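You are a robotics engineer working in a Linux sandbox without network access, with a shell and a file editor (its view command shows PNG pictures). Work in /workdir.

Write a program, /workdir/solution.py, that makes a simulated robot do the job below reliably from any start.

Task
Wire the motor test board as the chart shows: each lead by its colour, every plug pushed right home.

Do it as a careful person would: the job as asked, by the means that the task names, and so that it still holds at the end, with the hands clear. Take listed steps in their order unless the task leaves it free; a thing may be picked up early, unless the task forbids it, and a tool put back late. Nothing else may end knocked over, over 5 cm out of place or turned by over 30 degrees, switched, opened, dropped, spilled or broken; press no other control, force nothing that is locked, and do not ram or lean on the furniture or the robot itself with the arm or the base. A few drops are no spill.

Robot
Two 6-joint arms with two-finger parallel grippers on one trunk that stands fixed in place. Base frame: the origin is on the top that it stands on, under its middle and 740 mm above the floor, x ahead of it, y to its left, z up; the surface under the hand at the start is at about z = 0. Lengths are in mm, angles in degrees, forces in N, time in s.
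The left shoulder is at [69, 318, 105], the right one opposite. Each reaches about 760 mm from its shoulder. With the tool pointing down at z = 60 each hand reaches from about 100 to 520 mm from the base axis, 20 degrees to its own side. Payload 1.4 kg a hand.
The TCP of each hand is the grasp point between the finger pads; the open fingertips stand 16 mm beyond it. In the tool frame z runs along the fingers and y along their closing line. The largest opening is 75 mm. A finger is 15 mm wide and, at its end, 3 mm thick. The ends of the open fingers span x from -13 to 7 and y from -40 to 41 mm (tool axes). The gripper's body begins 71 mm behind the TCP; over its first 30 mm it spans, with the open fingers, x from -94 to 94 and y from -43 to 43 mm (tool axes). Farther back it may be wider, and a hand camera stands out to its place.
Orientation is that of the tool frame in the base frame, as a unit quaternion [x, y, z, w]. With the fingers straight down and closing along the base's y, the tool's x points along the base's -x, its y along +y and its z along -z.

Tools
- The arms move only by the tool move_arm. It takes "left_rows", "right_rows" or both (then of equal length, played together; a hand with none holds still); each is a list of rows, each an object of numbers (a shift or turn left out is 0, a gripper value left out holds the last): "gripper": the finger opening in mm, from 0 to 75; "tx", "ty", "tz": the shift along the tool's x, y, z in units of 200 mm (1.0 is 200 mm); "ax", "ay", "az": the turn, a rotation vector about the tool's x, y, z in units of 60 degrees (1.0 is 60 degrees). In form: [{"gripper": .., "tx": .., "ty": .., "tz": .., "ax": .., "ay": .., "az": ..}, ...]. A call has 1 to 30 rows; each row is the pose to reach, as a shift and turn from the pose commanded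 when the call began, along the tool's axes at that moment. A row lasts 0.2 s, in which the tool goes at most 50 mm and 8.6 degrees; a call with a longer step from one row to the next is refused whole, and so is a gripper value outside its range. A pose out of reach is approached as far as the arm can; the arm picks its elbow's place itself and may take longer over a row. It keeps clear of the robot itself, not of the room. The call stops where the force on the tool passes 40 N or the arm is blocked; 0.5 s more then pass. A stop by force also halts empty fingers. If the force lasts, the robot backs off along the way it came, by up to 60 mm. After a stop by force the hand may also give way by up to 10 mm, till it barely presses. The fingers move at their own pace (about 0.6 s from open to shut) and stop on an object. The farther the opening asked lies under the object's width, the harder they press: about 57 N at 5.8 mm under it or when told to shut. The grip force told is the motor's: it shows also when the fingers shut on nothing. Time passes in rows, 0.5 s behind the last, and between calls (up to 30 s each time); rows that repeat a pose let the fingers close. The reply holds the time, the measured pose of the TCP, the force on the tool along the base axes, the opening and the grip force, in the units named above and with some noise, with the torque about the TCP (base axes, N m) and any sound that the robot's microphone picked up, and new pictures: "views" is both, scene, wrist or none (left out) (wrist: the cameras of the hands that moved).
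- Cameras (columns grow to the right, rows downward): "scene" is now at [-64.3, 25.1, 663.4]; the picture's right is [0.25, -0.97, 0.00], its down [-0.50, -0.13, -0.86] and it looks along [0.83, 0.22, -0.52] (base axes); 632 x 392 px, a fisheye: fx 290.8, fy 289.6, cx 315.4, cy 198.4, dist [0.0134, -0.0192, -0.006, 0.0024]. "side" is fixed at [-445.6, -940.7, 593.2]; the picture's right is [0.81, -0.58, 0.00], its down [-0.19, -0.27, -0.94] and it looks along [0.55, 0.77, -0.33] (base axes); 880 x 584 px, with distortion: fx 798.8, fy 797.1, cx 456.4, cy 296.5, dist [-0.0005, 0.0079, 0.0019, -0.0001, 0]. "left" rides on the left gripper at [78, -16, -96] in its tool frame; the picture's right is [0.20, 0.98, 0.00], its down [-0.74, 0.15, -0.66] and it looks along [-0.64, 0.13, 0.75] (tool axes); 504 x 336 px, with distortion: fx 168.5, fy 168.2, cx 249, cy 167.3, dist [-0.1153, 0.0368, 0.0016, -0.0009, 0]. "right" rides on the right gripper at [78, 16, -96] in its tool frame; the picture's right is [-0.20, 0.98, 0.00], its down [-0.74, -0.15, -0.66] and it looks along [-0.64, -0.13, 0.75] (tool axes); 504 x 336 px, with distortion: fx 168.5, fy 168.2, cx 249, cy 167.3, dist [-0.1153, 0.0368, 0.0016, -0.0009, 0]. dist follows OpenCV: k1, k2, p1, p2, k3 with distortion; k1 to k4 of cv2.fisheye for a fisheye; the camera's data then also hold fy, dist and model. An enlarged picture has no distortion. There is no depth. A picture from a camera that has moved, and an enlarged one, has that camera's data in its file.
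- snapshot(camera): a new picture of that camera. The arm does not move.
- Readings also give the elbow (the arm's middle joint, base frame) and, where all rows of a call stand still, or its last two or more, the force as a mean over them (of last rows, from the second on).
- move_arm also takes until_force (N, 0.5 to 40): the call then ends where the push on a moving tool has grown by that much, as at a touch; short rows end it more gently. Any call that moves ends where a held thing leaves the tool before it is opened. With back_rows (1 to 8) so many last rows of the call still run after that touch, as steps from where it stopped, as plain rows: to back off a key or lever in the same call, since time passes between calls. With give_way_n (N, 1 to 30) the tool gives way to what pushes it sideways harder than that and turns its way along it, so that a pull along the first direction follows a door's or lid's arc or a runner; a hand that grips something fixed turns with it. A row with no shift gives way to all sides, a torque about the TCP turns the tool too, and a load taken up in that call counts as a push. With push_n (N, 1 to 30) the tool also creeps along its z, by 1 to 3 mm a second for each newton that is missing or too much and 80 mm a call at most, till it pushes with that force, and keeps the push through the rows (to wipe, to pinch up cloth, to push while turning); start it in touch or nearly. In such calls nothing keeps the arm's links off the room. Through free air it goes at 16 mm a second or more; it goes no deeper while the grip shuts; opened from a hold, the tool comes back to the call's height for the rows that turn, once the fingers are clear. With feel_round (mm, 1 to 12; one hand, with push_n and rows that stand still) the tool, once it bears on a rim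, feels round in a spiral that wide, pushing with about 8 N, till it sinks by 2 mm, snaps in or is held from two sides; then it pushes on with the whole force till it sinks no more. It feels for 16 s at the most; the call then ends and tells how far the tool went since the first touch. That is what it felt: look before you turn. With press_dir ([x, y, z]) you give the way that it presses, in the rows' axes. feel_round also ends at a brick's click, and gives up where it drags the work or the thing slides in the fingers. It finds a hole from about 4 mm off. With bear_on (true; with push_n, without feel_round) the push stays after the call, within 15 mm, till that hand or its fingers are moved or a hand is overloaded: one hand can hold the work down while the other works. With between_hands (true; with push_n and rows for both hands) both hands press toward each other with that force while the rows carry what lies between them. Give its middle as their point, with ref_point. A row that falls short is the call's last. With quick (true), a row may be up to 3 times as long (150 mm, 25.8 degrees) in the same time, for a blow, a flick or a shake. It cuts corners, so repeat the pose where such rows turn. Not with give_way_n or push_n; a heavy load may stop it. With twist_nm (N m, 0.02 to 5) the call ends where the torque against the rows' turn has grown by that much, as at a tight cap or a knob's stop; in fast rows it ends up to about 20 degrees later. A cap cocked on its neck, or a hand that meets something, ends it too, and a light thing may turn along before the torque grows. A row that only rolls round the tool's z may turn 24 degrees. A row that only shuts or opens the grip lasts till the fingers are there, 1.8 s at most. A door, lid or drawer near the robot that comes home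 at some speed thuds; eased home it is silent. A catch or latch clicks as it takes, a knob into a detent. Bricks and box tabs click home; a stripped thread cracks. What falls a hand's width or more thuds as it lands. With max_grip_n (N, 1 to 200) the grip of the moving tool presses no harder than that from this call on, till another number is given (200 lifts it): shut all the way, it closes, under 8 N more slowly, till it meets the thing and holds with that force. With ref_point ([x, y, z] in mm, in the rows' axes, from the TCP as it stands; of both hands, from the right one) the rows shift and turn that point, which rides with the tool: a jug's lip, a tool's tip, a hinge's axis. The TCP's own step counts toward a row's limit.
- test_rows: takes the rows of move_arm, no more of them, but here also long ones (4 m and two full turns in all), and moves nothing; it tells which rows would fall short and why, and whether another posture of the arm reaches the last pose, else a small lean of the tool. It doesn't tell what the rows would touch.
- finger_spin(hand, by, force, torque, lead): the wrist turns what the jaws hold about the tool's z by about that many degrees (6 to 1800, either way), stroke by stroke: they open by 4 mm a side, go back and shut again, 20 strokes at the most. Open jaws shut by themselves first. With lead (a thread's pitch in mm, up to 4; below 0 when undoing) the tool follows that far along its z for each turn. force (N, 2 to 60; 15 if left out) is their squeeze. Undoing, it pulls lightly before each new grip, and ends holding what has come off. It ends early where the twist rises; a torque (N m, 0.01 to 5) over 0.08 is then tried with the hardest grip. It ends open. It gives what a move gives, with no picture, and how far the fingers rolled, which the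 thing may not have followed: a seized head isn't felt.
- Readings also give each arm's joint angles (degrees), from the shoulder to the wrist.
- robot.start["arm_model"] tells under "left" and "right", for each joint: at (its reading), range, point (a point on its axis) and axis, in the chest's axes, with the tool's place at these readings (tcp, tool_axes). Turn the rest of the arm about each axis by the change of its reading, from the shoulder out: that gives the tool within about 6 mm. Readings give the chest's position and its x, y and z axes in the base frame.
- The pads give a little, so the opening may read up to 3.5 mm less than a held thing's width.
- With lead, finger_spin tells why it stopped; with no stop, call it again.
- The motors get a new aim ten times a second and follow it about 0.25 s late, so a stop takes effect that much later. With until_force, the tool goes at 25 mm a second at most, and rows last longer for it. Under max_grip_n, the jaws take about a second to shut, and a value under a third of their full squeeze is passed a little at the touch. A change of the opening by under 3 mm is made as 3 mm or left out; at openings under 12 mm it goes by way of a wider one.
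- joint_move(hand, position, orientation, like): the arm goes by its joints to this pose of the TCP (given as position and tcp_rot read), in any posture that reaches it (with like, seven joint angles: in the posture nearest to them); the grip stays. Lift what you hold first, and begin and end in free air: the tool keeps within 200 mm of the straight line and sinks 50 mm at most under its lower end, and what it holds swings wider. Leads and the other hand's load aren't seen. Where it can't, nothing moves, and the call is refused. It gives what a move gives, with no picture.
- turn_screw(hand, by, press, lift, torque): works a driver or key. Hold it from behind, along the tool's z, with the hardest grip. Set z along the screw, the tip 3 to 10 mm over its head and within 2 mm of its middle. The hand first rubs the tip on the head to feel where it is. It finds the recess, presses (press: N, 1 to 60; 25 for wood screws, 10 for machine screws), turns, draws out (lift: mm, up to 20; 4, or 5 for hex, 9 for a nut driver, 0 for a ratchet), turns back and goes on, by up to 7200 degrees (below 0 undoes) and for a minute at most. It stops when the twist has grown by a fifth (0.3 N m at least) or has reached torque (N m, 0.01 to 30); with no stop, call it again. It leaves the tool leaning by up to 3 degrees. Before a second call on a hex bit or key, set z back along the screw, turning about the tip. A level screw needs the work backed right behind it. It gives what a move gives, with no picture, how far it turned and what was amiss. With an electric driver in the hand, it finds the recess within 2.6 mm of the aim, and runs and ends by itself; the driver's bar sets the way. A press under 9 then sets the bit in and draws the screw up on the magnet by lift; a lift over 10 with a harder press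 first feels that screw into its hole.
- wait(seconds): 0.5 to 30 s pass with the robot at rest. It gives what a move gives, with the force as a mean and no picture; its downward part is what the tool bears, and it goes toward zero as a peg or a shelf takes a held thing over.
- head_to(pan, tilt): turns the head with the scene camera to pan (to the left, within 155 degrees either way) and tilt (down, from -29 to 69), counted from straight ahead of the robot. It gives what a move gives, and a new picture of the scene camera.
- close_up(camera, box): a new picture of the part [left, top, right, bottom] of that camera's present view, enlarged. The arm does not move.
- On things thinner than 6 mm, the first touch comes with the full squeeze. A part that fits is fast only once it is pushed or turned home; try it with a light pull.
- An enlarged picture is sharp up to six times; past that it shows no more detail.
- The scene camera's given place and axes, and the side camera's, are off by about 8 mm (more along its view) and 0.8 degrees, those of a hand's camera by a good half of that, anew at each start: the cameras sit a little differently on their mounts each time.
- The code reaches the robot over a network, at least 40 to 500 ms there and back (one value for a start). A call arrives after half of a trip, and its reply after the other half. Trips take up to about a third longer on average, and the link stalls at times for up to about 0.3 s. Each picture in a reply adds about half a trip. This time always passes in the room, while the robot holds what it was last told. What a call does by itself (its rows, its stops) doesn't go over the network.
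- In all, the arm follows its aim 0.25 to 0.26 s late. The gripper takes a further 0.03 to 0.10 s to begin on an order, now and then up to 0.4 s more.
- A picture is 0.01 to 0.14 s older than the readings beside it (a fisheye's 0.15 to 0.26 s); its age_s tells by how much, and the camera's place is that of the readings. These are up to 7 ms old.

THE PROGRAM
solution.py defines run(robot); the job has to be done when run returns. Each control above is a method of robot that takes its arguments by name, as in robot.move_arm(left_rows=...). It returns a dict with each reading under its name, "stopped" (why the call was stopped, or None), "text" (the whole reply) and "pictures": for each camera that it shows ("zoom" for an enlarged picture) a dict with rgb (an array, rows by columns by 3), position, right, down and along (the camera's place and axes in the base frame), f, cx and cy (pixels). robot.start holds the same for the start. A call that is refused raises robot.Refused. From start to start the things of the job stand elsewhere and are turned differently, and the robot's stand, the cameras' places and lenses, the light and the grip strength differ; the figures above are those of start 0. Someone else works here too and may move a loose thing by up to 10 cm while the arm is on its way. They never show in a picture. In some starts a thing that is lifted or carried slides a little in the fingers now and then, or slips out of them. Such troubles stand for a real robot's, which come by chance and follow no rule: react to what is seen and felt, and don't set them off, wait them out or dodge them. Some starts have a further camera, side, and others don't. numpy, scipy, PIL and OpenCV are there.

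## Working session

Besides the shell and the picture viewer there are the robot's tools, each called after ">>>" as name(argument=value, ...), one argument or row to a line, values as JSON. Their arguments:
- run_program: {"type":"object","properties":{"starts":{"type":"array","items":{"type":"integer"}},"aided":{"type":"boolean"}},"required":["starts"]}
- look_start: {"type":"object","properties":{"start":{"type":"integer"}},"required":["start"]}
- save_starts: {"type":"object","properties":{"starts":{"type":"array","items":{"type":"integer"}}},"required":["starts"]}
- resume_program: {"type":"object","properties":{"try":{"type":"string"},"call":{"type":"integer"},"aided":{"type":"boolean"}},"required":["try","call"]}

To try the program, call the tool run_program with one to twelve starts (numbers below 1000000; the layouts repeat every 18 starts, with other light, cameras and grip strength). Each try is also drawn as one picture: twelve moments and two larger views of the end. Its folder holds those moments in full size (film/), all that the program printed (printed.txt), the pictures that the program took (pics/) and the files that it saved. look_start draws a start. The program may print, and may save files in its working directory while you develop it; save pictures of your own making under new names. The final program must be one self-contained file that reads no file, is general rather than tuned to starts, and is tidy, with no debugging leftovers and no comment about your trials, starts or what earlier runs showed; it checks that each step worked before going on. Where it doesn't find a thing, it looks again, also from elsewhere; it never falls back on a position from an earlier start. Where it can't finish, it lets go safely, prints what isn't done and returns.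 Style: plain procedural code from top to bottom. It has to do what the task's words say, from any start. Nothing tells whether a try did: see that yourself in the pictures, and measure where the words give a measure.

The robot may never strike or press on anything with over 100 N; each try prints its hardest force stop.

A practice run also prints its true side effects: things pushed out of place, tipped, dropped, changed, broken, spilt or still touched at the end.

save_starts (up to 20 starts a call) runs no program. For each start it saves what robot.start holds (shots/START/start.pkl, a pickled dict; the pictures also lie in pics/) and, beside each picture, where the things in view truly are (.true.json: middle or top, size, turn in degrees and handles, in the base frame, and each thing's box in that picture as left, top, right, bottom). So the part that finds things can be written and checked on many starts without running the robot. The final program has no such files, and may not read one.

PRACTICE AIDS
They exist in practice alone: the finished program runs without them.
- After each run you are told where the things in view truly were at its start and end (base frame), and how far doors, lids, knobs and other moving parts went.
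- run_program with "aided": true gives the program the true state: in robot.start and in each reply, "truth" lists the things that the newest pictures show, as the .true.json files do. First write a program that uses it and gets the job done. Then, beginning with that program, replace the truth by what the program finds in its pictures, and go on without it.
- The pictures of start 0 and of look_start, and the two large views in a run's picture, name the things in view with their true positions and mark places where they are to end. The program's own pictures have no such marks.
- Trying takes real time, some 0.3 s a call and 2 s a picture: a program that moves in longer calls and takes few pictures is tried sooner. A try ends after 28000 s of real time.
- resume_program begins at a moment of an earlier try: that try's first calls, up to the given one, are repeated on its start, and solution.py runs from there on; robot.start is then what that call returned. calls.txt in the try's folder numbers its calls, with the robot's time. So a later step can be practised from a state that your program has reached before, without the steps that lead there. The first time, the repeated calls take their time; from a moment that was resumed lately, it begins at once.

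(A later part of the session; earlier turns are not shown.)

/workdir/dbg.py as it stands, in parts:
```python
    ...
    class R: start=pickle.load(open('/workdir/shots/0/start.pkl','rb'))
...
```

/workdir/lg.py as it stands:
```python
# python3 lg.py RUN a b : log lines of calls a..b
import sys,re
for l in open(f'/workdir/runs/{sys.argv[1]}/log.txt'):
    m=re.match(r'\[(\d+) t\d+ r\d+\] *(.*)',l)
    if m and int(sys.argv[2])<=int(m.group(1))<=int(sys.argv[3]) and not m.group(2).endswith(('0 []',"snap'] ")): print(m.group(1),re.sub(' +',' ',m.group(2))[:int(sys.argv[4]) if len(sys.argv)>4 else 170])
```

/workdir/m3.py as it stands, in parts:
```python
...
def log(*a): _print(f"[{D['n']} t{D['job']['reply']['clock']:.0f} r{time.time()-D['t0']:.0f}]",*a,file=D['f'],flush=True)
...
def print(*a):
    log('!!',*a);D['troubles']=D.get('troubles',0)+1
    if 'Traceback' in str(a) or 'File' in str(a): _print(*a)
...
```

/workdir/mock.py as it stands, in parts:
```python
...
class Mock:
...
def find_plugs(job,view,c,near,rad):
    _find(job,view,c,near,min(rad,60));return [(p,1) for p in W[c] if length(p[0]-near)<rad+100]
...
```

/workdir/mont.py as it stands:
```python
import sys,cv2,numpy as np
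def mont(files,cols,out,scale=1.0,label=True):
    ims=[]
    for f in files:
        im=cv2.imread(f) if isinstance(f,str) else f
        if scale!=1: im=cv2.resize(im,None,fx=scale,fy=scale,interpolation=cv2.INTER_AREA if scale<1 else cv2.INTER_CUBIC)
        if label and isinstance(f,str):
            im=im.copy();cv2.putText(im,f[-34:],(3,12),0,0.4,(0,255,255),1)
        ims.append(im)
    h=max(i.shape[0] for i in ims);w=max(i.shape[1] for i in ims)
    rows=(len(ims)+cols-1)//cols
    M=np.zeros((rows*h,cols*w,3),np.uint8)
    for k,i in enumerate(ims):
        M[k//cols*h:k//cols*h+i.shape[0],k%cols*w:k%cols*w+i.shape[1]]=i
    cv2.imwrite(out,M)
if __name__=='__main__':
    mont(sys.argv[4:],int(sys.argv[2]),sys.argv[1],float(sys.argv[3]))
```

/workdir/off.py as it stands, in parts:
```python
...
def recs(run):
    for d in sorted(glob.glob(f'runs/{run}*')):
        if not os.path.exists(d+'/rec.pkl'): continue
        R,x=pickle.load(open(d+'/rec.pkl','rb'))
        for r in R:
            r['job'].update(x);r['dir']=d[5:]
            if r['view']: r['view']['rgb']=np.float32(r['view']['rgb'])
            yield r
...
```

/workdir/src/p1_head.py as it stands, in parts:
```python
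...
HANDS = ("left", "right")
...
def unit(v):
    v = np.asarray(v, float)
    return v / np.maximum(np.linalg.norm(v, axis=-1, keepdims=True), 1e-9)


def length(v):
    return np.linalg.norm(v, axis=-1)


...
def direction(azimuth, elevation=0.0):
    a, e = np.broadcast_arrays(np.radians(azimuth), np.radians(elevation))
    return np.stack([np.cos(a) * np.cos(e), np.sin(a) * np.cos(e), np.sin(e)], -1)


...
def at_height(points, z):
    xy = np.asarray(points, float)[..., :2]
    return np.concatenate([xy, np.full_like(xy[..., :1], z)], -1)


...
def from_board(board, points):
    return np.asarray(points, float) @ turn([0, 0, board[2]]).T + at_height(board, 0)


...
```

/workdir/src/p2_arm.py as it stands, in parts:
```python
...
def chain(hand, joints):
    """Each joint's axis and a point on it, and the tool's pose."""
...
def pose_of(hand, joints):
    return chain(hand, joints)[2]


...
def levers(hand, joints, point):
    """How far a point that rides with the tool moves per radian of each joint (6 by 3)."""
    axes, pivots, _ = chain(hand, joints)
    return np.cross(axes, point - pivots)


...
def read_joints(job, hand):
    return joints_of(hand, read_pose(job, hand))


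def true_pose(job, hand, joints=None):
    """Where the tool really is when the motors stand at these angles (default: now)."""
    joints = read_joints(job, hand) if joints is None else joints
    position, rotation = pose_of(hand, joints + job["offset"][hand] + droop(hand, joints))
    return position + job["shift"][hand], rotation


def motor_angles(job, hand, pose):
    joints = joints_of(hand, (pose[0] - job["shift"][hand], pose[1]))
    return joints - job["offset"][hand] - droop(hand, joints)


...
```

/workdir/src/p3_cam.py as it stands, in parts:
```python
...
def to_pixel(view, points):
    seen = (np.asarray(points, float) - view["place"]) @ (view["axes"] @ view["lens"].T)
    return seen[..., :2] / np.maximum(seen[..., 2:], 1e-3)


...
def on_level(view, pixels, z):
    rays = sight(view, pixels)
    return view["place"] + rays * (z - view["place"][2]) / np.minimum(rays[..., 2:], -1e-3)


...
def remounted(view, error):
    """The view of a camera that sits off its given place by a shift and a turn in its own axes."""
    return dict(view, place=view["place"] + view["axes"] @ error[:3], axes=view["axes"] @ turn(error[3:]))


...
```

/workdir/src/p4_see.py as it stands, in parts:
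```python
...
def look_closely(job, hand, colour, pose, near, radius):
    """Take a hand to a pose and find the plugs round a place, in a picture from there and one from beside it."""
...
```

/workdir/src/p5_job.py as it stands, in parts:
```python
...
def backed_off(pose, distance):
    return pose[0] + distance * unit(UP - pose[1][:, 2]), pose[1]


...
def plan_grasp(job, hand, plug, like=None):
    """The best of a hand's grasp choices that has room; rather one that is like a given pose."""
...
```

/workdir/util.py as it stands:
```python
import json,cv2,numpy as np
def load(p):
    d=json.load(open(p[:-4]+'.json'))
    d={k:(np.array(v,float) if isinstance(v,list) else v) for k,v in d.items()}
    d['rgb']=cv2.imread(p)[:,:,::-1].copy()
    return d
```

```bash
cd /workdir && grep -h "!!" runs/045_*/log.txt | cut -d: -f2 | sort | uniq -c; python3 lg.py 045_start9 60 160 190 | grep -v -E "free|anchor|see 360"; grep -h " ste " runs/045_start0/log.txt | cut -c1-200 | head -20
```

```text
     10  the arm does not follow
     11  the fingers did not close on the plug alone
      3  the plug cannot be stood up
      1  the plug has slipped in the fingers
      7  the plug is not where it seemed to be
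     16  the plug is out of reach
64 cal 0.51 [334.4 -10.4 -1. ] ['left', 'right'] [1, 6, 6]
75 == yellow ['B', '2'] 
79 see 180 [([131, 417, 6], -91, 0.89), ([173, 417, 6], -91, 0.85)]
85 ste 55 [([128, 423, 0], -94, 88, 1.04), ([170, 422, 0], -92, 90, 1.04)] T [([140, 420, 6], 89), ([181, 420, 6], 90)]
85 !! yellow lead: the plug is out of reach
92 == yellow ['B', '2'] 
94 see 180 [([131, 417, 6], -91, 0.89), ([172, 416, 6], -90, 0.87)]
100 ste 55 [([170, 422, -1], -93, 91, 1.07), ([129, 423, -1], -93, 88, 1.05)] T [([140, 420, 6], 89), ([181, 420, 6], 90)]
100 !! yellow lead: the plug is out of reach
107 == yellow ['B', '2'] 
113 ste 170 [([127, 425, 3], -77, 66, 0.7), ([174, 426, -7], -91, 95, 0.62)] T [([140, 420, 6], 89), ([181, 420, 6], 90)]
119 ste 55 [([169, 421, -2], -93, 93, 1.04), ([128, 422, -1], -94, 95, 1.02)] T [([140, 420, 6], 89), ([181, 420, 6], 90)]
119 !! yellow lead: the plug is out of reach
126 == yellow ['B', '2'] 
128 see 180 [([131, 416, 6], -91, 0.88), ([173, 416, 6], -90, 0.88)]
134 ste 55 [([170, 422, 0], -93, 92, 1.02), ([129, 423, 0], -94, 91, 1.02)] T [([140, 420, 6], 89), ([181, 420, 6], 90)]
134 !! yellow lead: the plug is out of reach
141 == yellow ['B', '2'] stuck
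143 see 180 [([131, 416, 6], -92, 0.88), ([173, 416, 6], -91, 0.86)]
149 ste 55 [([170, 423, -1], -93, 93, 1.02), ([128, 423, -1], -93, 89, 1.02)] T [([140, 420, 6], 89), ([181, 420, 6], 90)]
149 !! yellow lead: the plug is out of reach
156 == yellow ['B', '2'] 
158 see 180 [([172, 416, 6], -91, 0.86), ([131, 417, 6], -92, 0.86)]
[83 t111 r75]   ste 55 [([72, 402, 3], -97, 94, 1.04), ([114, 397, 2], -97, 92, 1.01)] T [([73, 402, 6], 90), ([114, 397, 6], 90)]
[104 t143 r98]   ste 55 [([73, 335, 2], -2, 94, 0.58)] T [([74, 335, 6], 90), ([82, 331, 17], 90)]
[126 t178 r127]   ste 170 [([47, 305, 12], 108, 56, 0.51), ([29, 301, 12], 110, 86, 0.49)] T [([51, 309, 6], 90), ([32, 305, 6], 90)]
[132 t190 r135]   ste 55 [([33, 305, 7], 112, 88, 0.7), ([50, 311, 8], 127, 34, 0.44)] T [([51, 309, 6], 90), ([32, 305, 6], 90)]
[185 t262 r215]   ste 55 [([75, 192, 7], 119, 68, 0.8)] T [([75, 194, 11], 66)]
[191 t269 r220]   ste 55 [([77, 192, 5], 121, 95, 0.54)] T [([75, 194, 11], 66)]
[214 t305 r244]   ste 55 [([77, 197, 9], 116, 56, 0.66)] T [([76, 198, 10], 67)]
[220 t312 r248]   ste 55 [([77, 197, 8], 114, 54, 0.7)] T [([76, 198, 10], 67)]
[275 t377 r319]   ste 55 [([133, -355, -2], 100, 92, 0.97), ([91, -362, -1], 99, 94, 0.95)] T [([91, -362, 6], 90), ([132, -355, 6], 90)]
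[290 t404 r340]   ste 55 [([133, -355, 0], 100, 95, 1.07), ([91, -362, 1], 100, 94, 1.06)] T [([91, -362, 6], 90), ([132, -355, 6], 90)]
[303 t427 r356]   ste 170 [([92, -364, -2], 85, 60, 0.92), ([139, -357, -13], 87, 73, 0.8)] T [([91, -362, 6], 90), ([132, -355, 6], 90)]
[309 t443 r371]   ste 55 [([133, -355, 1], 100, 96, 1.02), ([92, -362, 1], 99, 95, 1.01)] T [([91, -362, 6], 90), ([132, -355, 6], 90)]
[333 t496 r413]   ste 55 [([-115, -329, 5], -54, 97, 1.01)] T [([-116, -330, 8], 98)]
```

```bash
cd /workdir && python3 lg.py 045_start13 70 420 150 | grep -v -E "free|see 360|see 180" | head -70
```

```text
75 == yellow ['B', '2'] 
93 ste 55 [([241, 422, 7], -119, 96, 0.79), ([277, 402, 7], -118, 92, 0.77)] T [([239, 419, 6], 90), ([276, 399, 6], 90)]
93 plan left 271 28 [-40. 51. 54. 30. 94. 10.]
98 shut 10.1 [-2. 0. 0.7]
99 picked left [-9.6 0. 23.4] 136 10.1
103 put down [ 50 320 6]
107 == yellow ['B', '2'] 
116 anchor left [ 0.5 0.4 1.6 -1.2 0.4 0.7]
121 ste 55 [([211, 395, 2], -20, 77, 0.93)] T [([209, 387, 6], 89)]
121 plan left 102 28 [-57. 53. 49. 62. 66. 112.]
131 shut 0.0 [-0.3 1.5 8.6]
131 !! yellow lead: the fingers did not close on the plug alone
138 == yellow ['B', '2'] 
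144 ste 170 [([232, 399, 2], 14, 64, 0.43)] T [([219, 391, 6], 90), ([28, 329, 6], 90)]
150 ste 55 [([220, 398, 3], -19, 80, 0.95)] T [([219, 391, 6], 90)]
150 plan left 103 28 [-53. 47. 63. 45. 70. 114.]
157 shut 9.9 [1. 0.3 7.4]
158 picked left [-5.2 0. 17.9] 55 9.9
163 put down [100 320 6]
167 == yellow ['B', '2'] 
189 ste 55 [([76, 328, 4], 131, 90, 0.92), ([95, 322, 9], 114, 63, 0.69)] T [([95, 317, 6], 90), ([75, 323, 7], 95)]
189 plan left 0 28 [-33. 37. 79. 66. 113. -87.]
194 shut 20.5 [-0.2 1.2 5.2]
194 !! yellow lead: the fingers did not close on the plug alone
201 == yellow ['B', '2'] stuck
213 ste 55 [] T [([90, 316, 6], 90), ([71, 319, 8], 98)]
213 !! yellow lead: the plug is not where it seemed to be
220 == yellow ['B', '2'] 
286 ste 170 [([68, 311, 40], 140, 96, 0.41)] T [([90, 316, 6], 90), ([71, 319, 8], 98)]
292 ste 55 [([87, 320, 15], 107, 60, 0.55)] T [([90, 316, 6], 90), ([71, 319, 8], 98)]
292 plan left -30 28 [-35. 42. 59. 86. 105. -71.]
298 ste 55 [([65, 330, 8], 152, 31, 0.52), ([88, 322, 19], 120, 48, 0.42)] T [([90, 316, 6], 90), ([71, 319, 8], 98)]
298 plan left -42 28 [ -32. 28. 90. 58. 112. -102.]
303 shut 0.0 [-2.2 1.3 1.3]
303 !! yellow lead: the fingers did not close on the plug alone
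310 == yellow ['B', '2'] 
338 ste 55 [] T [([90, 316, 6], 90), ([71, 319, 8], 98)]
338 !! yellow lead: the plug is not where it seemed to be
345 == yellow ['B', '2'] 
409 ste 170 [([61, 304, 57], 139, 96, 0.42)] T [([90, 316, 6], 90), ([71, 319, 8], 98)]
415 ste 55 [([87, 320, 18], 107, 60, 0.53)] T [([90, 316, 6], 90), ([71, 319, 8], 98)]
415 plan left 88 28 [-34. 39. 60. 87. 105. -71.]
```

```bash
cd /workdir && cat > t11.py <<'E'
from off import *
import json
def tool_of(job,h,v):
    c=remounted(job['camera'][h],job['mount'][h]);R=v['axes']@c['axes'].T;return v['place']-R@c['place'],R
rows=[]
for r in recs('045'):
    if 'other' not in r or r['radius']>60: continue
    job=r['job'];v=r['view'];o=dict(r['other'],rgb=np.float32(r['other']['rgb']))
    h=min(HANDS,key=lambda h:length(true_pose(job,h)[0]-v['place']))
    A=find_plugs(job,o,r['colour'],r['near'],40);Bv=find_plugs(job,v,r['colour'],r['near'],40)
    for p,q in Bv[:1]:
        for p2,q2 in A:
            if q>.85 and q2>.85 and length(p[0]-p2[0])<8 and abs(p[0][2]-p2[0][2])<1.2 and p[0][2]<8:
                a,b=[on_level(w,to_pixel(w,x[0]),5.9) for w,x in((o,p2),(v,p))]
                ja,jb=[motor_angles(job,h,tool_of(job,h,w)) for w in(o,v)]
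                base=unit(at_height(o['place']-v['place'],0));e=a-b
                L=np.radians(levers(h,jb,b));ray=unit(b-v['place']);L=L-L[:,2:]*ray/ray[2]
                rows.append((e[:2],ja-jb,L[:,:2],r['dir'],h))
                print(r['dir'][9:],r['n'],h[0],f"{e@base:5.1f} {np.cross(base,e)[2]:5.1f}",ja-jb,jb.round())
pickle.dump(rows,open('/tmp/st.pkl','wb'))
E
OMP_NUM_THREADS=1 python3 t11.py | head -40
```

```text
0 83 l   0.8   0.2 [-4.4 -8.6 12.5 -3.8 -0.3 -4.6] [-44.  52.  44.  76.  86.  35.]
0 275 r   1.7  -1.9 [ -0.8 -10.4  13.   -2.1  -0.   -0.8] [ 2. 35. 80. 68. 67. 83.]
0 290 r   1.2  -0.3 [ -0.6 -10.8  13.4  -2.    0.5  -1. ] [ 2. 35. 80. 68. 67. 83.]
0 309 r   1.3  -1.4 [ -1.7   9.  -16.9   8.    0.1  -1.6] [ 12.  19.  97.  63.  88. 108.]
0 333 r   0.0  -1.6 [ -4.9   5.8 -11.1   3.6   0.8  -4.8] [ 74.   7. 118.  67. 107. -52.]
1 92 l  -0.2  -1.5 [-4.2 -7.7 11.5 -4.4 -2.6 -3.9] [-36.  47.  57.  45. 111.  30.]
1 368 l   0.1  -0.3 [  0.7   8.6 -15.7   5.9  -0.    0.3] [-17.  11. 103.  69.  78. -99.]
1 406 l  -1.0  -0.3 [  1.2   7.9 -15.    5.9   0.3   0.8] [ -14.   13.  105.   66.   78. -103.]
1 432 l  -0.9   1.2 [ -0.8   9.9 -17.5   6.9   0.1  -0.9] [-14.  23.  88.  80.  84. -84.]
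1 555 l  -1.3  -0.9 [ 3.1  1.2 -5.4  3.6  1.2  2.9] [ 66.  52.  47.  57. 104. -13.]
1 589 l  -0.8  -0.1 [-4.4 -8.4  8.3  2.1  0.8 -5. ] [-52.  22. 102.  70.  66.  55.]
1 656 l  -0.5   0.0 [  2.  -10.4  12.8  -1.9  -0.4   1.6] [ 41.  39.  65.  86.  88. 105.]
1 662 l  -0.6   0.2 [ -0.8 -11.2  14.5  -2.9  -0.4  -0.3] [48. 42. 60. 87. 99. 82.]
1 668 l  -1.5  -0.6 [  1.8 -10.3  12.6  -1.8  -0.1   1.6] [ 41.  39.  66.  86.  88. 105.]
1 689 l   0.7   1.3 [  2.5 -10.4  11.9  -1.   -0.3   2.6] [ 41.  40.  65.  85.  87. 110.]
1 758 l  -0.4   0.2 [ -3.7 -10.3  15.3  -4.4   0.2  -3.6] [-54.  49.  50.  84.  85.  47.]
1 889 r   1.6  -0.6 [  0.  -11.2  17.7  -6.   -0.1  -0.1] [-11.  47.  62.  64.  65.  93.]
1 904 r   1.2  -0.4 [ -0.  -11.9  17.7  -6.2  -0.   -0.1] [-12.  47.  62.  64.  64.  93.]
13 150 l   0.8   0.9 [ 1.9 -9.5 16.6 -7.4  1.   1.6] [-53.  47.  63.  45.  70. 114.]
13 729 l   0.6   0.3 [  0.1  12.9 -26.7  13.4   0.1  -0.1] [-37.  37.  73.  72. 106. -86.]
13 753 l  -0.1   1.4 [ -0.1  11.6 -23.9  12.2  -0.    0. ] [-31.  38.  77.  67. 113. -86.]
13 788 l  -0.5   2.6 [ -0.2  11.4 -23.3  12.   -0.1  -0.1] [-32.  38.  77.  68. 113. -83.]
13 815 r   1.1   1.3 [  0.9   7.9 -15.5   6.7   0.2   0.8] [  5.  20. 103.  61.  66.  79.]
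13 838 l   0.8   0.3 [ -0.6 -10.4  12.8  -1.9   0.   -0.9] [30. 35. 81. 68. 62. 87.]
9 85 l   1.6   0.5 [ -2.5 -11.6  16.3  -4.4  -0.   -2.5] [-24.  48.  53.  83.  81.  60.]
9 100 l   1.6   0.1 [ -2.5 -11.5  16.8  -4.7   0.1  -2.2] [-24.  47.  54.  83.  81.  60.]
9 119 l   1.9   1.0 [ -1.8 -11.4  16.4  -4.    0.1  -1.8] [-32.  47.  60.  81.  67.  65.]
9 134 l   1.6   1.1 [ -2.5 -11.6  16.9  -4.6  -0.   -2.3] [-24.  48.  53.  83.  81.  60.]
9 149 l   1.9   1.4 [ -2.5 -11.   16.5  -4.6   0.1  -2.3] [-24.  48.  52.  84.  81.  59.]
9 164 l   1.4   0.9 [ -2.6 -11.   16.6  -4.4   0.2  -2.5] [-24.  48.  52.  84.  81.  59.]
9 224 l   1.9   0.6 [ -2.5 -11.   16.1  -4.3   0.1  -2.3] [-24.  48.  53.  83.  81.  59.]
9 239 l   1.7   0.5 [ -2.5 -11.2  16.2  -4.1   0.2  -2.9] [-24.  48.  53.  83.  81.  60.]
9 254 l   1.8   0.5 [ -2.6 -11.7  16.8  -4.6   0.   -2.5] [-24.  48.  52.  83.  81.  59.]
```

```bash
cd /workdir && OMP_NUM_THREADS=1 H=280 python3 show.py 045_start13:h121,h144,h189,h213 045_start0:h132,h191,h303 045_start9:h113
```

```text
(no output)
```

View /workdir/v/a.png

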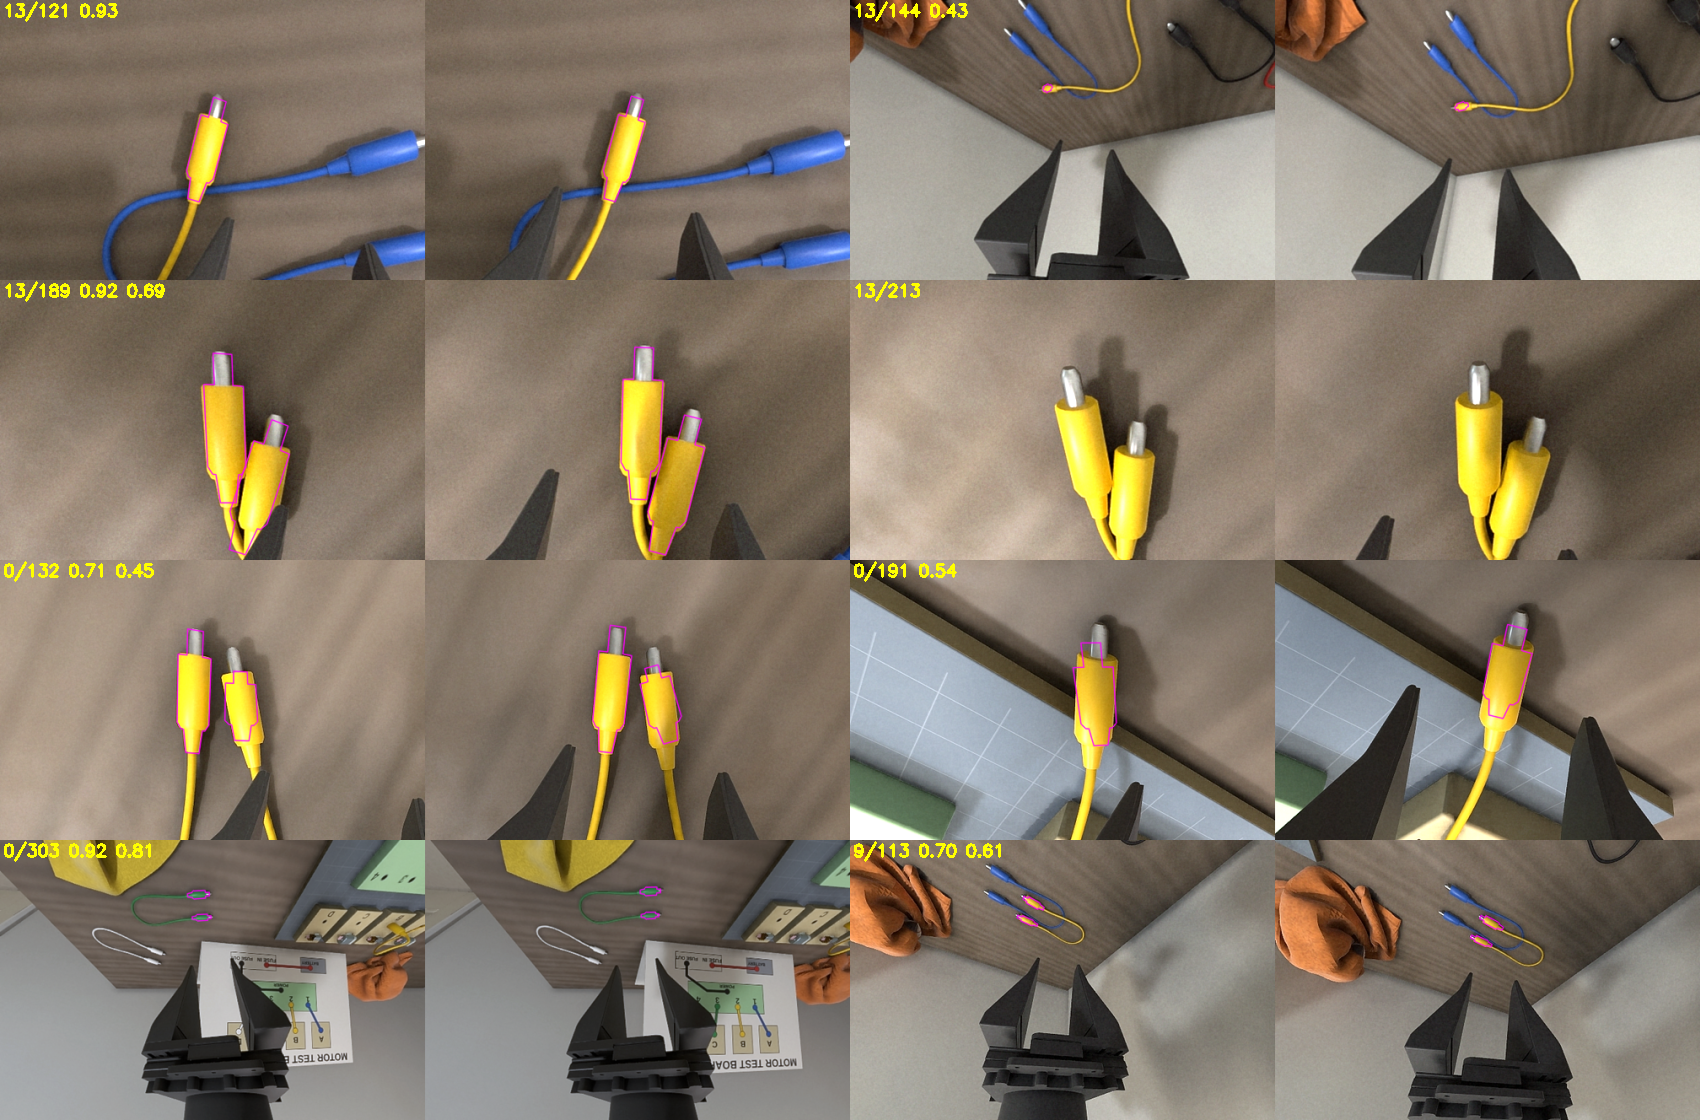

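```bash
cd /workdir && grep -B2 "does not follow" runs/045_*/log.txt | grep -v "^--" | sed 's/runs.045_start//; s/.log.txt//; s/  */ /g' | grep -v '!!' | cut -c1-150; grep -h -A1 "swung" runs/045_*/log.txt | sed 's/  */ /g' | cut -c1-200 | grep -v "^--"; grep -h -B3 "stood up\|slipped" runs/045_*/log.txt | sed 's/  */ /g' | cut -c1-150
```

```text
0-[349 t525 r435] see 180 [([-103, -336, 7], -36, 1.07), ([-4, -278, 7], -22, 0.63)]
0-[351 t538 r442] anchor left [ 2.2 2.6 17.2 -16.2 -0.9 -2.7]
0-[363 t560 r454] see 180 [([-103, -336, 6], -36, 1.07), ([-4, -278, 7], -21, 0.64)]
0-[365 t573 r461] anchor left [ 2. 2.7 16.9 -15.8 -0.6 -2.1]
0-[377 t590 r471] see 180 [([-104, -336, 6], -36, 1.09), ([-5, -278, 7], -21, 0.65)]
0-[379 t603 r477] anchor left [ 2.4 1.7 18.6 -16.7 -0.6 -2.3]
0-[380 t603 r477] free 39.9 2.6/6 4.9/12 10.1/15 11.1/20
0-[385 t619 r484] anchor left [ 0.8 -7.3 13.3 -6.2 -0.7 1.5]
0-[404 t647 r502] see 180 [([-103, -336, 6], -36, 1.08), ([-5, -278, 7], -20, 0.65)]
0-[406 t660 r509] anchor left [ 2.3 2.3 17.5 -16.2 -0.7 -1.8]
0-[418 t682 r521] see 180 [([-103, -336, 6], -36, 1.08), ([-5, -278, 7], -21, 0.63)]
0-[420 t694 r527] anchor left [ 2.2 2. 17.6 -16. -0.8 -2.6]
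0-[432 t716 r540] see 180 [([-104, -336, 7], -35, 1.07), ([-5, -278, 7], -21, 0.65)]
0-[434 t728 r546] anchor left [ 2.3 2.8 16.5 -15.5 -0.8 -2.3]
0-[435 t729 r547] free 39.9 2.6/6 4.9/12 10.1/15 11.1/20
0-[440 t744 r553] anchor left [ 1. -7.6 13.6 -6.1 -0.7 1.6]
0-[459 t772 r571] see 180 [([-103, -336, 6], -36, 1.08), ([-5, -279, 7], -20, 0.65)]
0-[461 t785 r577] anchor left [ 2. 2.3 17.4 -16.1 -1. -2.7]
0-[473 t806 r588] see 180 [([-103, -336, 6], -36, 1.08), ([-5, -278, 7], -21, 0.64)]
0-[475 t819 r594] anchor left [ 2.4 2.5 17.4 -16.2 -0.6 -2. ]
[156 t226 r176] swung at [59 30 21] 0 20,21,-0.1,11.2 16,25,1.6,11.2 13,26,2.7,11.2 3,28,2.1,11.2 -2,29,1.0,10.8
[157 t226 r176] held [-0. -0.7 7.7] 15.1 exp 24.0 0.57 9.8 [([41, 195, 11], 66), ([68, 31, 61], 6)]
[240 t338 r278] swung at [59 30 21] 0 21,19,0.2,10.8 17,23,1.4,10.8 15,25,2.7,10.8 11,27,3.4,10.8 1,29,2.9,10.8
[241 t338 r279] held [-0.1 -0.3 9.4] 20.7 exp 24.0 0.6 9.8 [([69, 32, 61], 1), ([114, 39, 44], 1)]
[141 t202 r168] swung at [59 30 21] 1 21,22,-0.1,11.1 18,24,1.7,11.1 15,26,2.5,10.7 12,27,3.2,10.7 7,29,3.5,10.7 0,30,3.5,10.7
[142 t202 r168] held [-0.8 -0.2 10.5] 14.1 exp 24.0 0.52 9.6 [([31, 189, 11], 67), ([62, 28, 64], 8)]
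[247 t349 r297] swung at [59 30 21] 1 23,15,-0.4,10.7 20,20,1.4,10.7 15,24,1.9,10.7 10,28,2.4,10.7 5,30,2.9,10.7 -3,31,2.9,10.7
[248 t349 r298] held [ 1.7 0.1 22.4] -3.8 exp 24.0 0.55 9.6 [([62, 28, 63], 5), ([109, 35, 44], 3)]
[616 t892 r796] swung at [ 59 -30 21] 1 24,19,0.2,11.1 22,22,1.9,11.1 18,24,2.4,10.7 14,27,2.9,10.7 9,28,3.4,10.7 0,29,3.1,10.7
[617 t892 r797] held [-3.2 -1.2 8.4] 29.3 exp 24.0 0.59 9.6 [([63, -30, 58], 3), ([30, -198, 7], 84)]
[714 t1020 r912] swung at [ 59 -30 21] 1 29,18,0.7,10.7 27,20,1.9,10.7 25,21,3.1,10.7 23,20,4.1,10.7 19,23,3.9,10.7 13,26,3.8,10.7 8,29,3.9,10.7 1,31,3.6,10.7
[715 t1020 r913] held [ 1.3 -0.3 10.4] 21.3 exp 24.0 0.63 9.6 [([109, -41, 44], 2), ([63, -33, 63], 3)]
[785 t1116 r1010] swung at [59 90 21] 1 26,16,0.4,11.1 25,22,1.7,11.5 24,21,2.9,11.5 24,21,4.4,11.5 22,24,4.5,11.5 12,23,3.0,11.1 2,29,2.0,11.1
[786 t1116 r1011] held [-1.4 -0.1 8.5] 21.0 exp 24.0 0.66 10.0 [([63, 89, 63], 3), ([111, 195, 7], 84)]
[836 t1182 r1081] swung at [ 39 104 21] 91 24,17,-0.6,11.1 19,21,-0.0,10.7 18,25,-0.1,11.1 15,27,-1.0,10.7 11,28,-0.7,11.1 2,30,-0.5,10.7
[837 t1182 r1081] held [-6.3 -0.8 3.7] 42.1 exp 24.0 0.68 10.0 [([108, 111, 44], 1), ([31, 116, 60], 21)]
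[848 t1197 r1103] swung at [59 90 21] 1 9,28,-0.7,10.7 5,30,1.0,10.7 3,31,2.2,10.7 3,31,3.3,10.7 1,32,4.0,10.7
[849 t1197 r1104] held [-6.4 -0.7 4. ] 31.6 exp 24.0 0.67 10.0 [([108, 111, 44], 1), ([65, 88, 60], 14)]
[184 t256 r214] shut 10.4 [-2.1 -1.1 -5.4]
[185 t257 r216] picked left [-2.5 0. 7.1] 16 10.4
[189 t263 r225] held [-11.8 -0.6 7.2] 81.5 exp 16.1 0.63 10.4 [([53, 26, 71], 63), ([108, 35, 44], 1)]
[189 t263 r225] !! yellow lead: the plug cannot be stood up
--
[234 t334 r278] held [ 1.8 -0.3 12.8] 73.9 exp 63.1 0.58 9.6 [([64, 27, 58], 55), ([108, 35, 44], 1)]
[247 t349 r297] swung at [59 30 21] 1 23,15,-0.4,10.7 20,20,1.4,10.7 15,24,1.9,10.7 10,28,2.4,10.7 5,30,2.9,10.7 -3,31,2.9,10.7
[248 t349 r298] held [ 1.7 0.1 22.4] -3.8 exp 24.0 0.55 9.6 [([62, 28, 63], 5), ([109, 35, 44], 3)]
[248 t349 r298] !! yellow lead: the plug has slipped in the fingers
--
[372 t531 r472] shut 10.0 [-4.1 -0.7 -6.8]
[373 t533 r474] picked left [-2.3 0. 4.6] 16 10.0
[377 t540 r487] held [-9.8 -0.5 6.6] 95.4 exp 15.8 0.57 10.0 [([47, 27, 66], 84), ([108, 35, 44], 1)]
[377 t540 r487] !! yellow lead: the plug cannot be stood up
--
[563 t808 r705] picked left [-1.5 0. 11.2] 58 9.6
[567 t817 r718] laid [ 38 -166 30]
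[571 t822 r724] held [-2.9 -0.3 13.1] 101.3 exp 58.1 0.64 9.6 [([64, -36, 62], 85), ([19, -200, 7], 83)]
[571 t822 r724] !! green lead: the plug cannot be stood up
```

```bash
cd /workdir && python3 lg.py 045_start1 170 190 170 | grep -v -E "free|see 360"; python3 lg.py 045_start1 360 378 170 | grep -v -E "free|see 360"; python3 lg.py 045_start1 550 572 170 | grep -v -E "free|see 360"; ls runs/045_start0/job*; cat > t.py <<'E'
import sys;sys.argv=['','zzz']
exec(open('mock.py').read())
job,_=pickle.load(open('runs/045_start0/job361.pkl','rb'));job['robot']=Mock(job)
p=(from_board(job['board'],[-103,-336,6]),direction(-36));print(p)
c,pose,gap=plan_grasp(job,'left',p);print(c,gap,motor_angles(job,'left',pose),read_joints(job,'right'))
_d=drive
def drive(job,h,aims,**k):
    for a in aims[-9:]: print(a.round(),pose_of(h,a)[0].round(),chain(h,a)[1][2:5].round().tolist())
    print();_d(job,h,aims,**k)
W={'green':[]};look_closely(job,'left','green',backed_off(pose,45),p[0],55)
L=pickle.load(open('runs/045_start0/log.pkl','rb'));print(L[363:366])
E
OMP_NUM_THREADS=1 python3 t.py
```

```text
172 ste 55 [([66, 190, 13], -154, 18, 0.44)] T [([60, 185, 12], 61)]
172 plan left -24 28 [-18. 29. 85. 81. 72. -72.]
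178 ste 55 [([65, 191, 8], -92, 9, 0.44)] T [([60, 185, 12], 61)]
178 plan left -32 28 [-21. 14. 99. 71. 69. -72.]
184 shut 10.4 [-2.1 -1.1 -5.4]
185 picked left [-2.5 0. 7.1] 16 10.4
189 held [-11.8 -0.6 7.2] 81.5 exp 16.1 0.63 10.4 [([53, 26, 71], 63), ([108, 35, 44], 1)]
189 !! yellow lead: the plug cannot be stood up
362 ste 55 [([77, 209, 12], 71, 13, 0.56)] T [([71, 199, 6], 87)]
362 plan left -35 28 [ -14. 10. 107. 66. 78. -102.]
368 ste 55 [([78, 205, 3], -5, 8, 0.43)] T [([71, 199, 6], 87)]
368 plan left -28 28 [-17. 11. 103. 69. 78. -99.]
372 shut 10.0 [-4.1 -0.7 -6.8]
373 picked left [-2.3 0. 4.6] 16 10.0
377 held [-9.8 -0.5 6.6] 95.4 exp 15.8 0.57 10.0 [([47, 27, 66], 84), ([108, 35, 44], 1)]
377 !! yellow lead: the plug cannot be stood up
555 ste 55 [([91, -364, 5], 90, 93, 0.98), ([47, -357, 7], 47, 60, 0.86)] T [([36, -362, 6], 90), ([78, -366, 6], 90)]
555 plan left 59 28 [ 66. 52. 47. 57. 104. -12.]
562 shut 9.6 [ 0.3 1.3 -1.3]
563 picked left [-1.5 0. 11.2] 58 9.6
567 laid [ 38 -166 30]
571 held [-2.9 -0.3 13.1] 101.3 exp 58.1 0.64 9.6 [([64, -36, 62], 85), ([19, -200, 7], 83)]
571 !! green lead: the plug cannot be stood up
runs/045_start0/job120.pkl
runs/045_start0/job177.pkl
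runs/045_start0/job205.pkl
runs/045_start0/job261.pkl
runs/045_start0/job282.pkl
runs/045_start0/job297.pkl
runs/045_start0/job325.pkl
runs/045_start0/job347.pkl
runs/045_start0/job361.pkl
runs/045_start0/job375.pkl
runs/045_start0/job393.pkl
runs/045_start0/job416.pkl
runs/045_start0/job430.pkl
runs/045_start0/job448.pkl
runs/045_start0/job471.pkl
runs/045_start0/job485.pkl
runs/045_start0/job73.pkl
runs/045_start0/job96.pkl
(array([ 220. , -133.7,    6. ]), array([ 0.8, -0.6,  0. ]))
44.99999999999999 28 [  85.6   36.6   88.8   49.2  116.2 -105.8] [-49.3 -10.8 104.8  76.4  92.1   1. ]
[ 64.  35.  54.  84. 113. -86.] [347. -45. 179.] [[135.0, 148.0, 322.0], [242.0, -71.0, 388.0], [246.0, -79.0, 314.0]]
[ 69.  37.  52.  84. 114. -89.] [322. -76. 177.] [[124.0, 135.0, 317.0], [213.0, -92.0, 384.0], [216.0, -100.0, 310.0]]
[ 74.  39.  50.  85. 115. -93.] [ 294. -106.  174.] [[112.0, 123.0, 311.0], [181.0, -110.0, 379.0], [183.0, -119.0, 306.0]]
[ 79.  41.  47.  85. 116. -96.] [ 262. -132.  172.] [[98.0, 112.0, 306.0], [146.0, -126.0, 374.0], [148.0, -134.0, 301.0]]
[  83.   43.   45.   85.  117. -100.] [ 227. -157.  168.] [[83.0, 103.0, 299.0], [111.0, -138.0, 369.0], [112.0, -147.0, 296.0]]
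[  88.   45.   43.   86.  118. -104.] [ 189. -178.  165.] [[66.0, 95.0, 293.0], [73.0, -147.0, 364.0], [73.0, -156.0, 290.0]]
[  88.   42.   52.   78.  116. -103.] [ 190. -177.  139.] [[67.0, 103.0, 300.0], [76.0, -146.0, 340.0], [77.0, -155.0, 267.0]]
[  88.   44.   58.   73.  116. -103.] [ 190. -177.  100.] [[68.0, 98.0, 296.0], [77.0, -154.0, 303.0], [77.0, -160.0, 229.0]]
[  88.   45.   63.   69.  116. -103.] [ 190. -176.   72.] [[68.0, 94.0, 293.0], [78.0, -157.0, 276.0], [78.0, -162.0, 202.0]]

[  88.   45.   63.   69.  116. -103.] [ 190. -176.   72.] [[68.0, 94.0, 293.0], [78.0, -157.0, 276.0], [78.0, -162.0, 202.0]]
[  87.   41.   69.   66.  116. -104.] [ 194. -166.   75.] [[69.0, 106.0, 304.0], [81.0, -144.0, 278.0], [81.0, -150.0, 204.0]]
[  87.   38.   73.   63.  116. -104.] [ 195. -155.   75.] [[69.0, 117.0, 312.0], [82.0, -133.0, 277.0], [82.0, -139.0, 203.0]]
[  87.   35.   78.   61.  117. -104.] [ 197. -143.   74.] [[69.0, 127.0, 320.0], [83.0, -121.0, 276.0], [83.0, -127.0, 203.0]]
[  87.   32.   83.   59.  117. -105.] [ 198. -131.   73.] [[69.0, 139.0, 328.0], [84.0, -108.0, 275.0], [84.0, -114.0, 201.0]]
[  87.   34.   84.   58.  116. -104.] [ 195. -130.   58.] [[69.0, 132.0, 324.0], [82.0, -111.0, 260.0], [82.0, -116.0, 186.0]]

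[(364, 'move_arm', 3.4, 568.3, []), (365, 'move_arm', 2.1, 573.1, []), (366, 'joint_move', 0.4, 573.9, [])]
```

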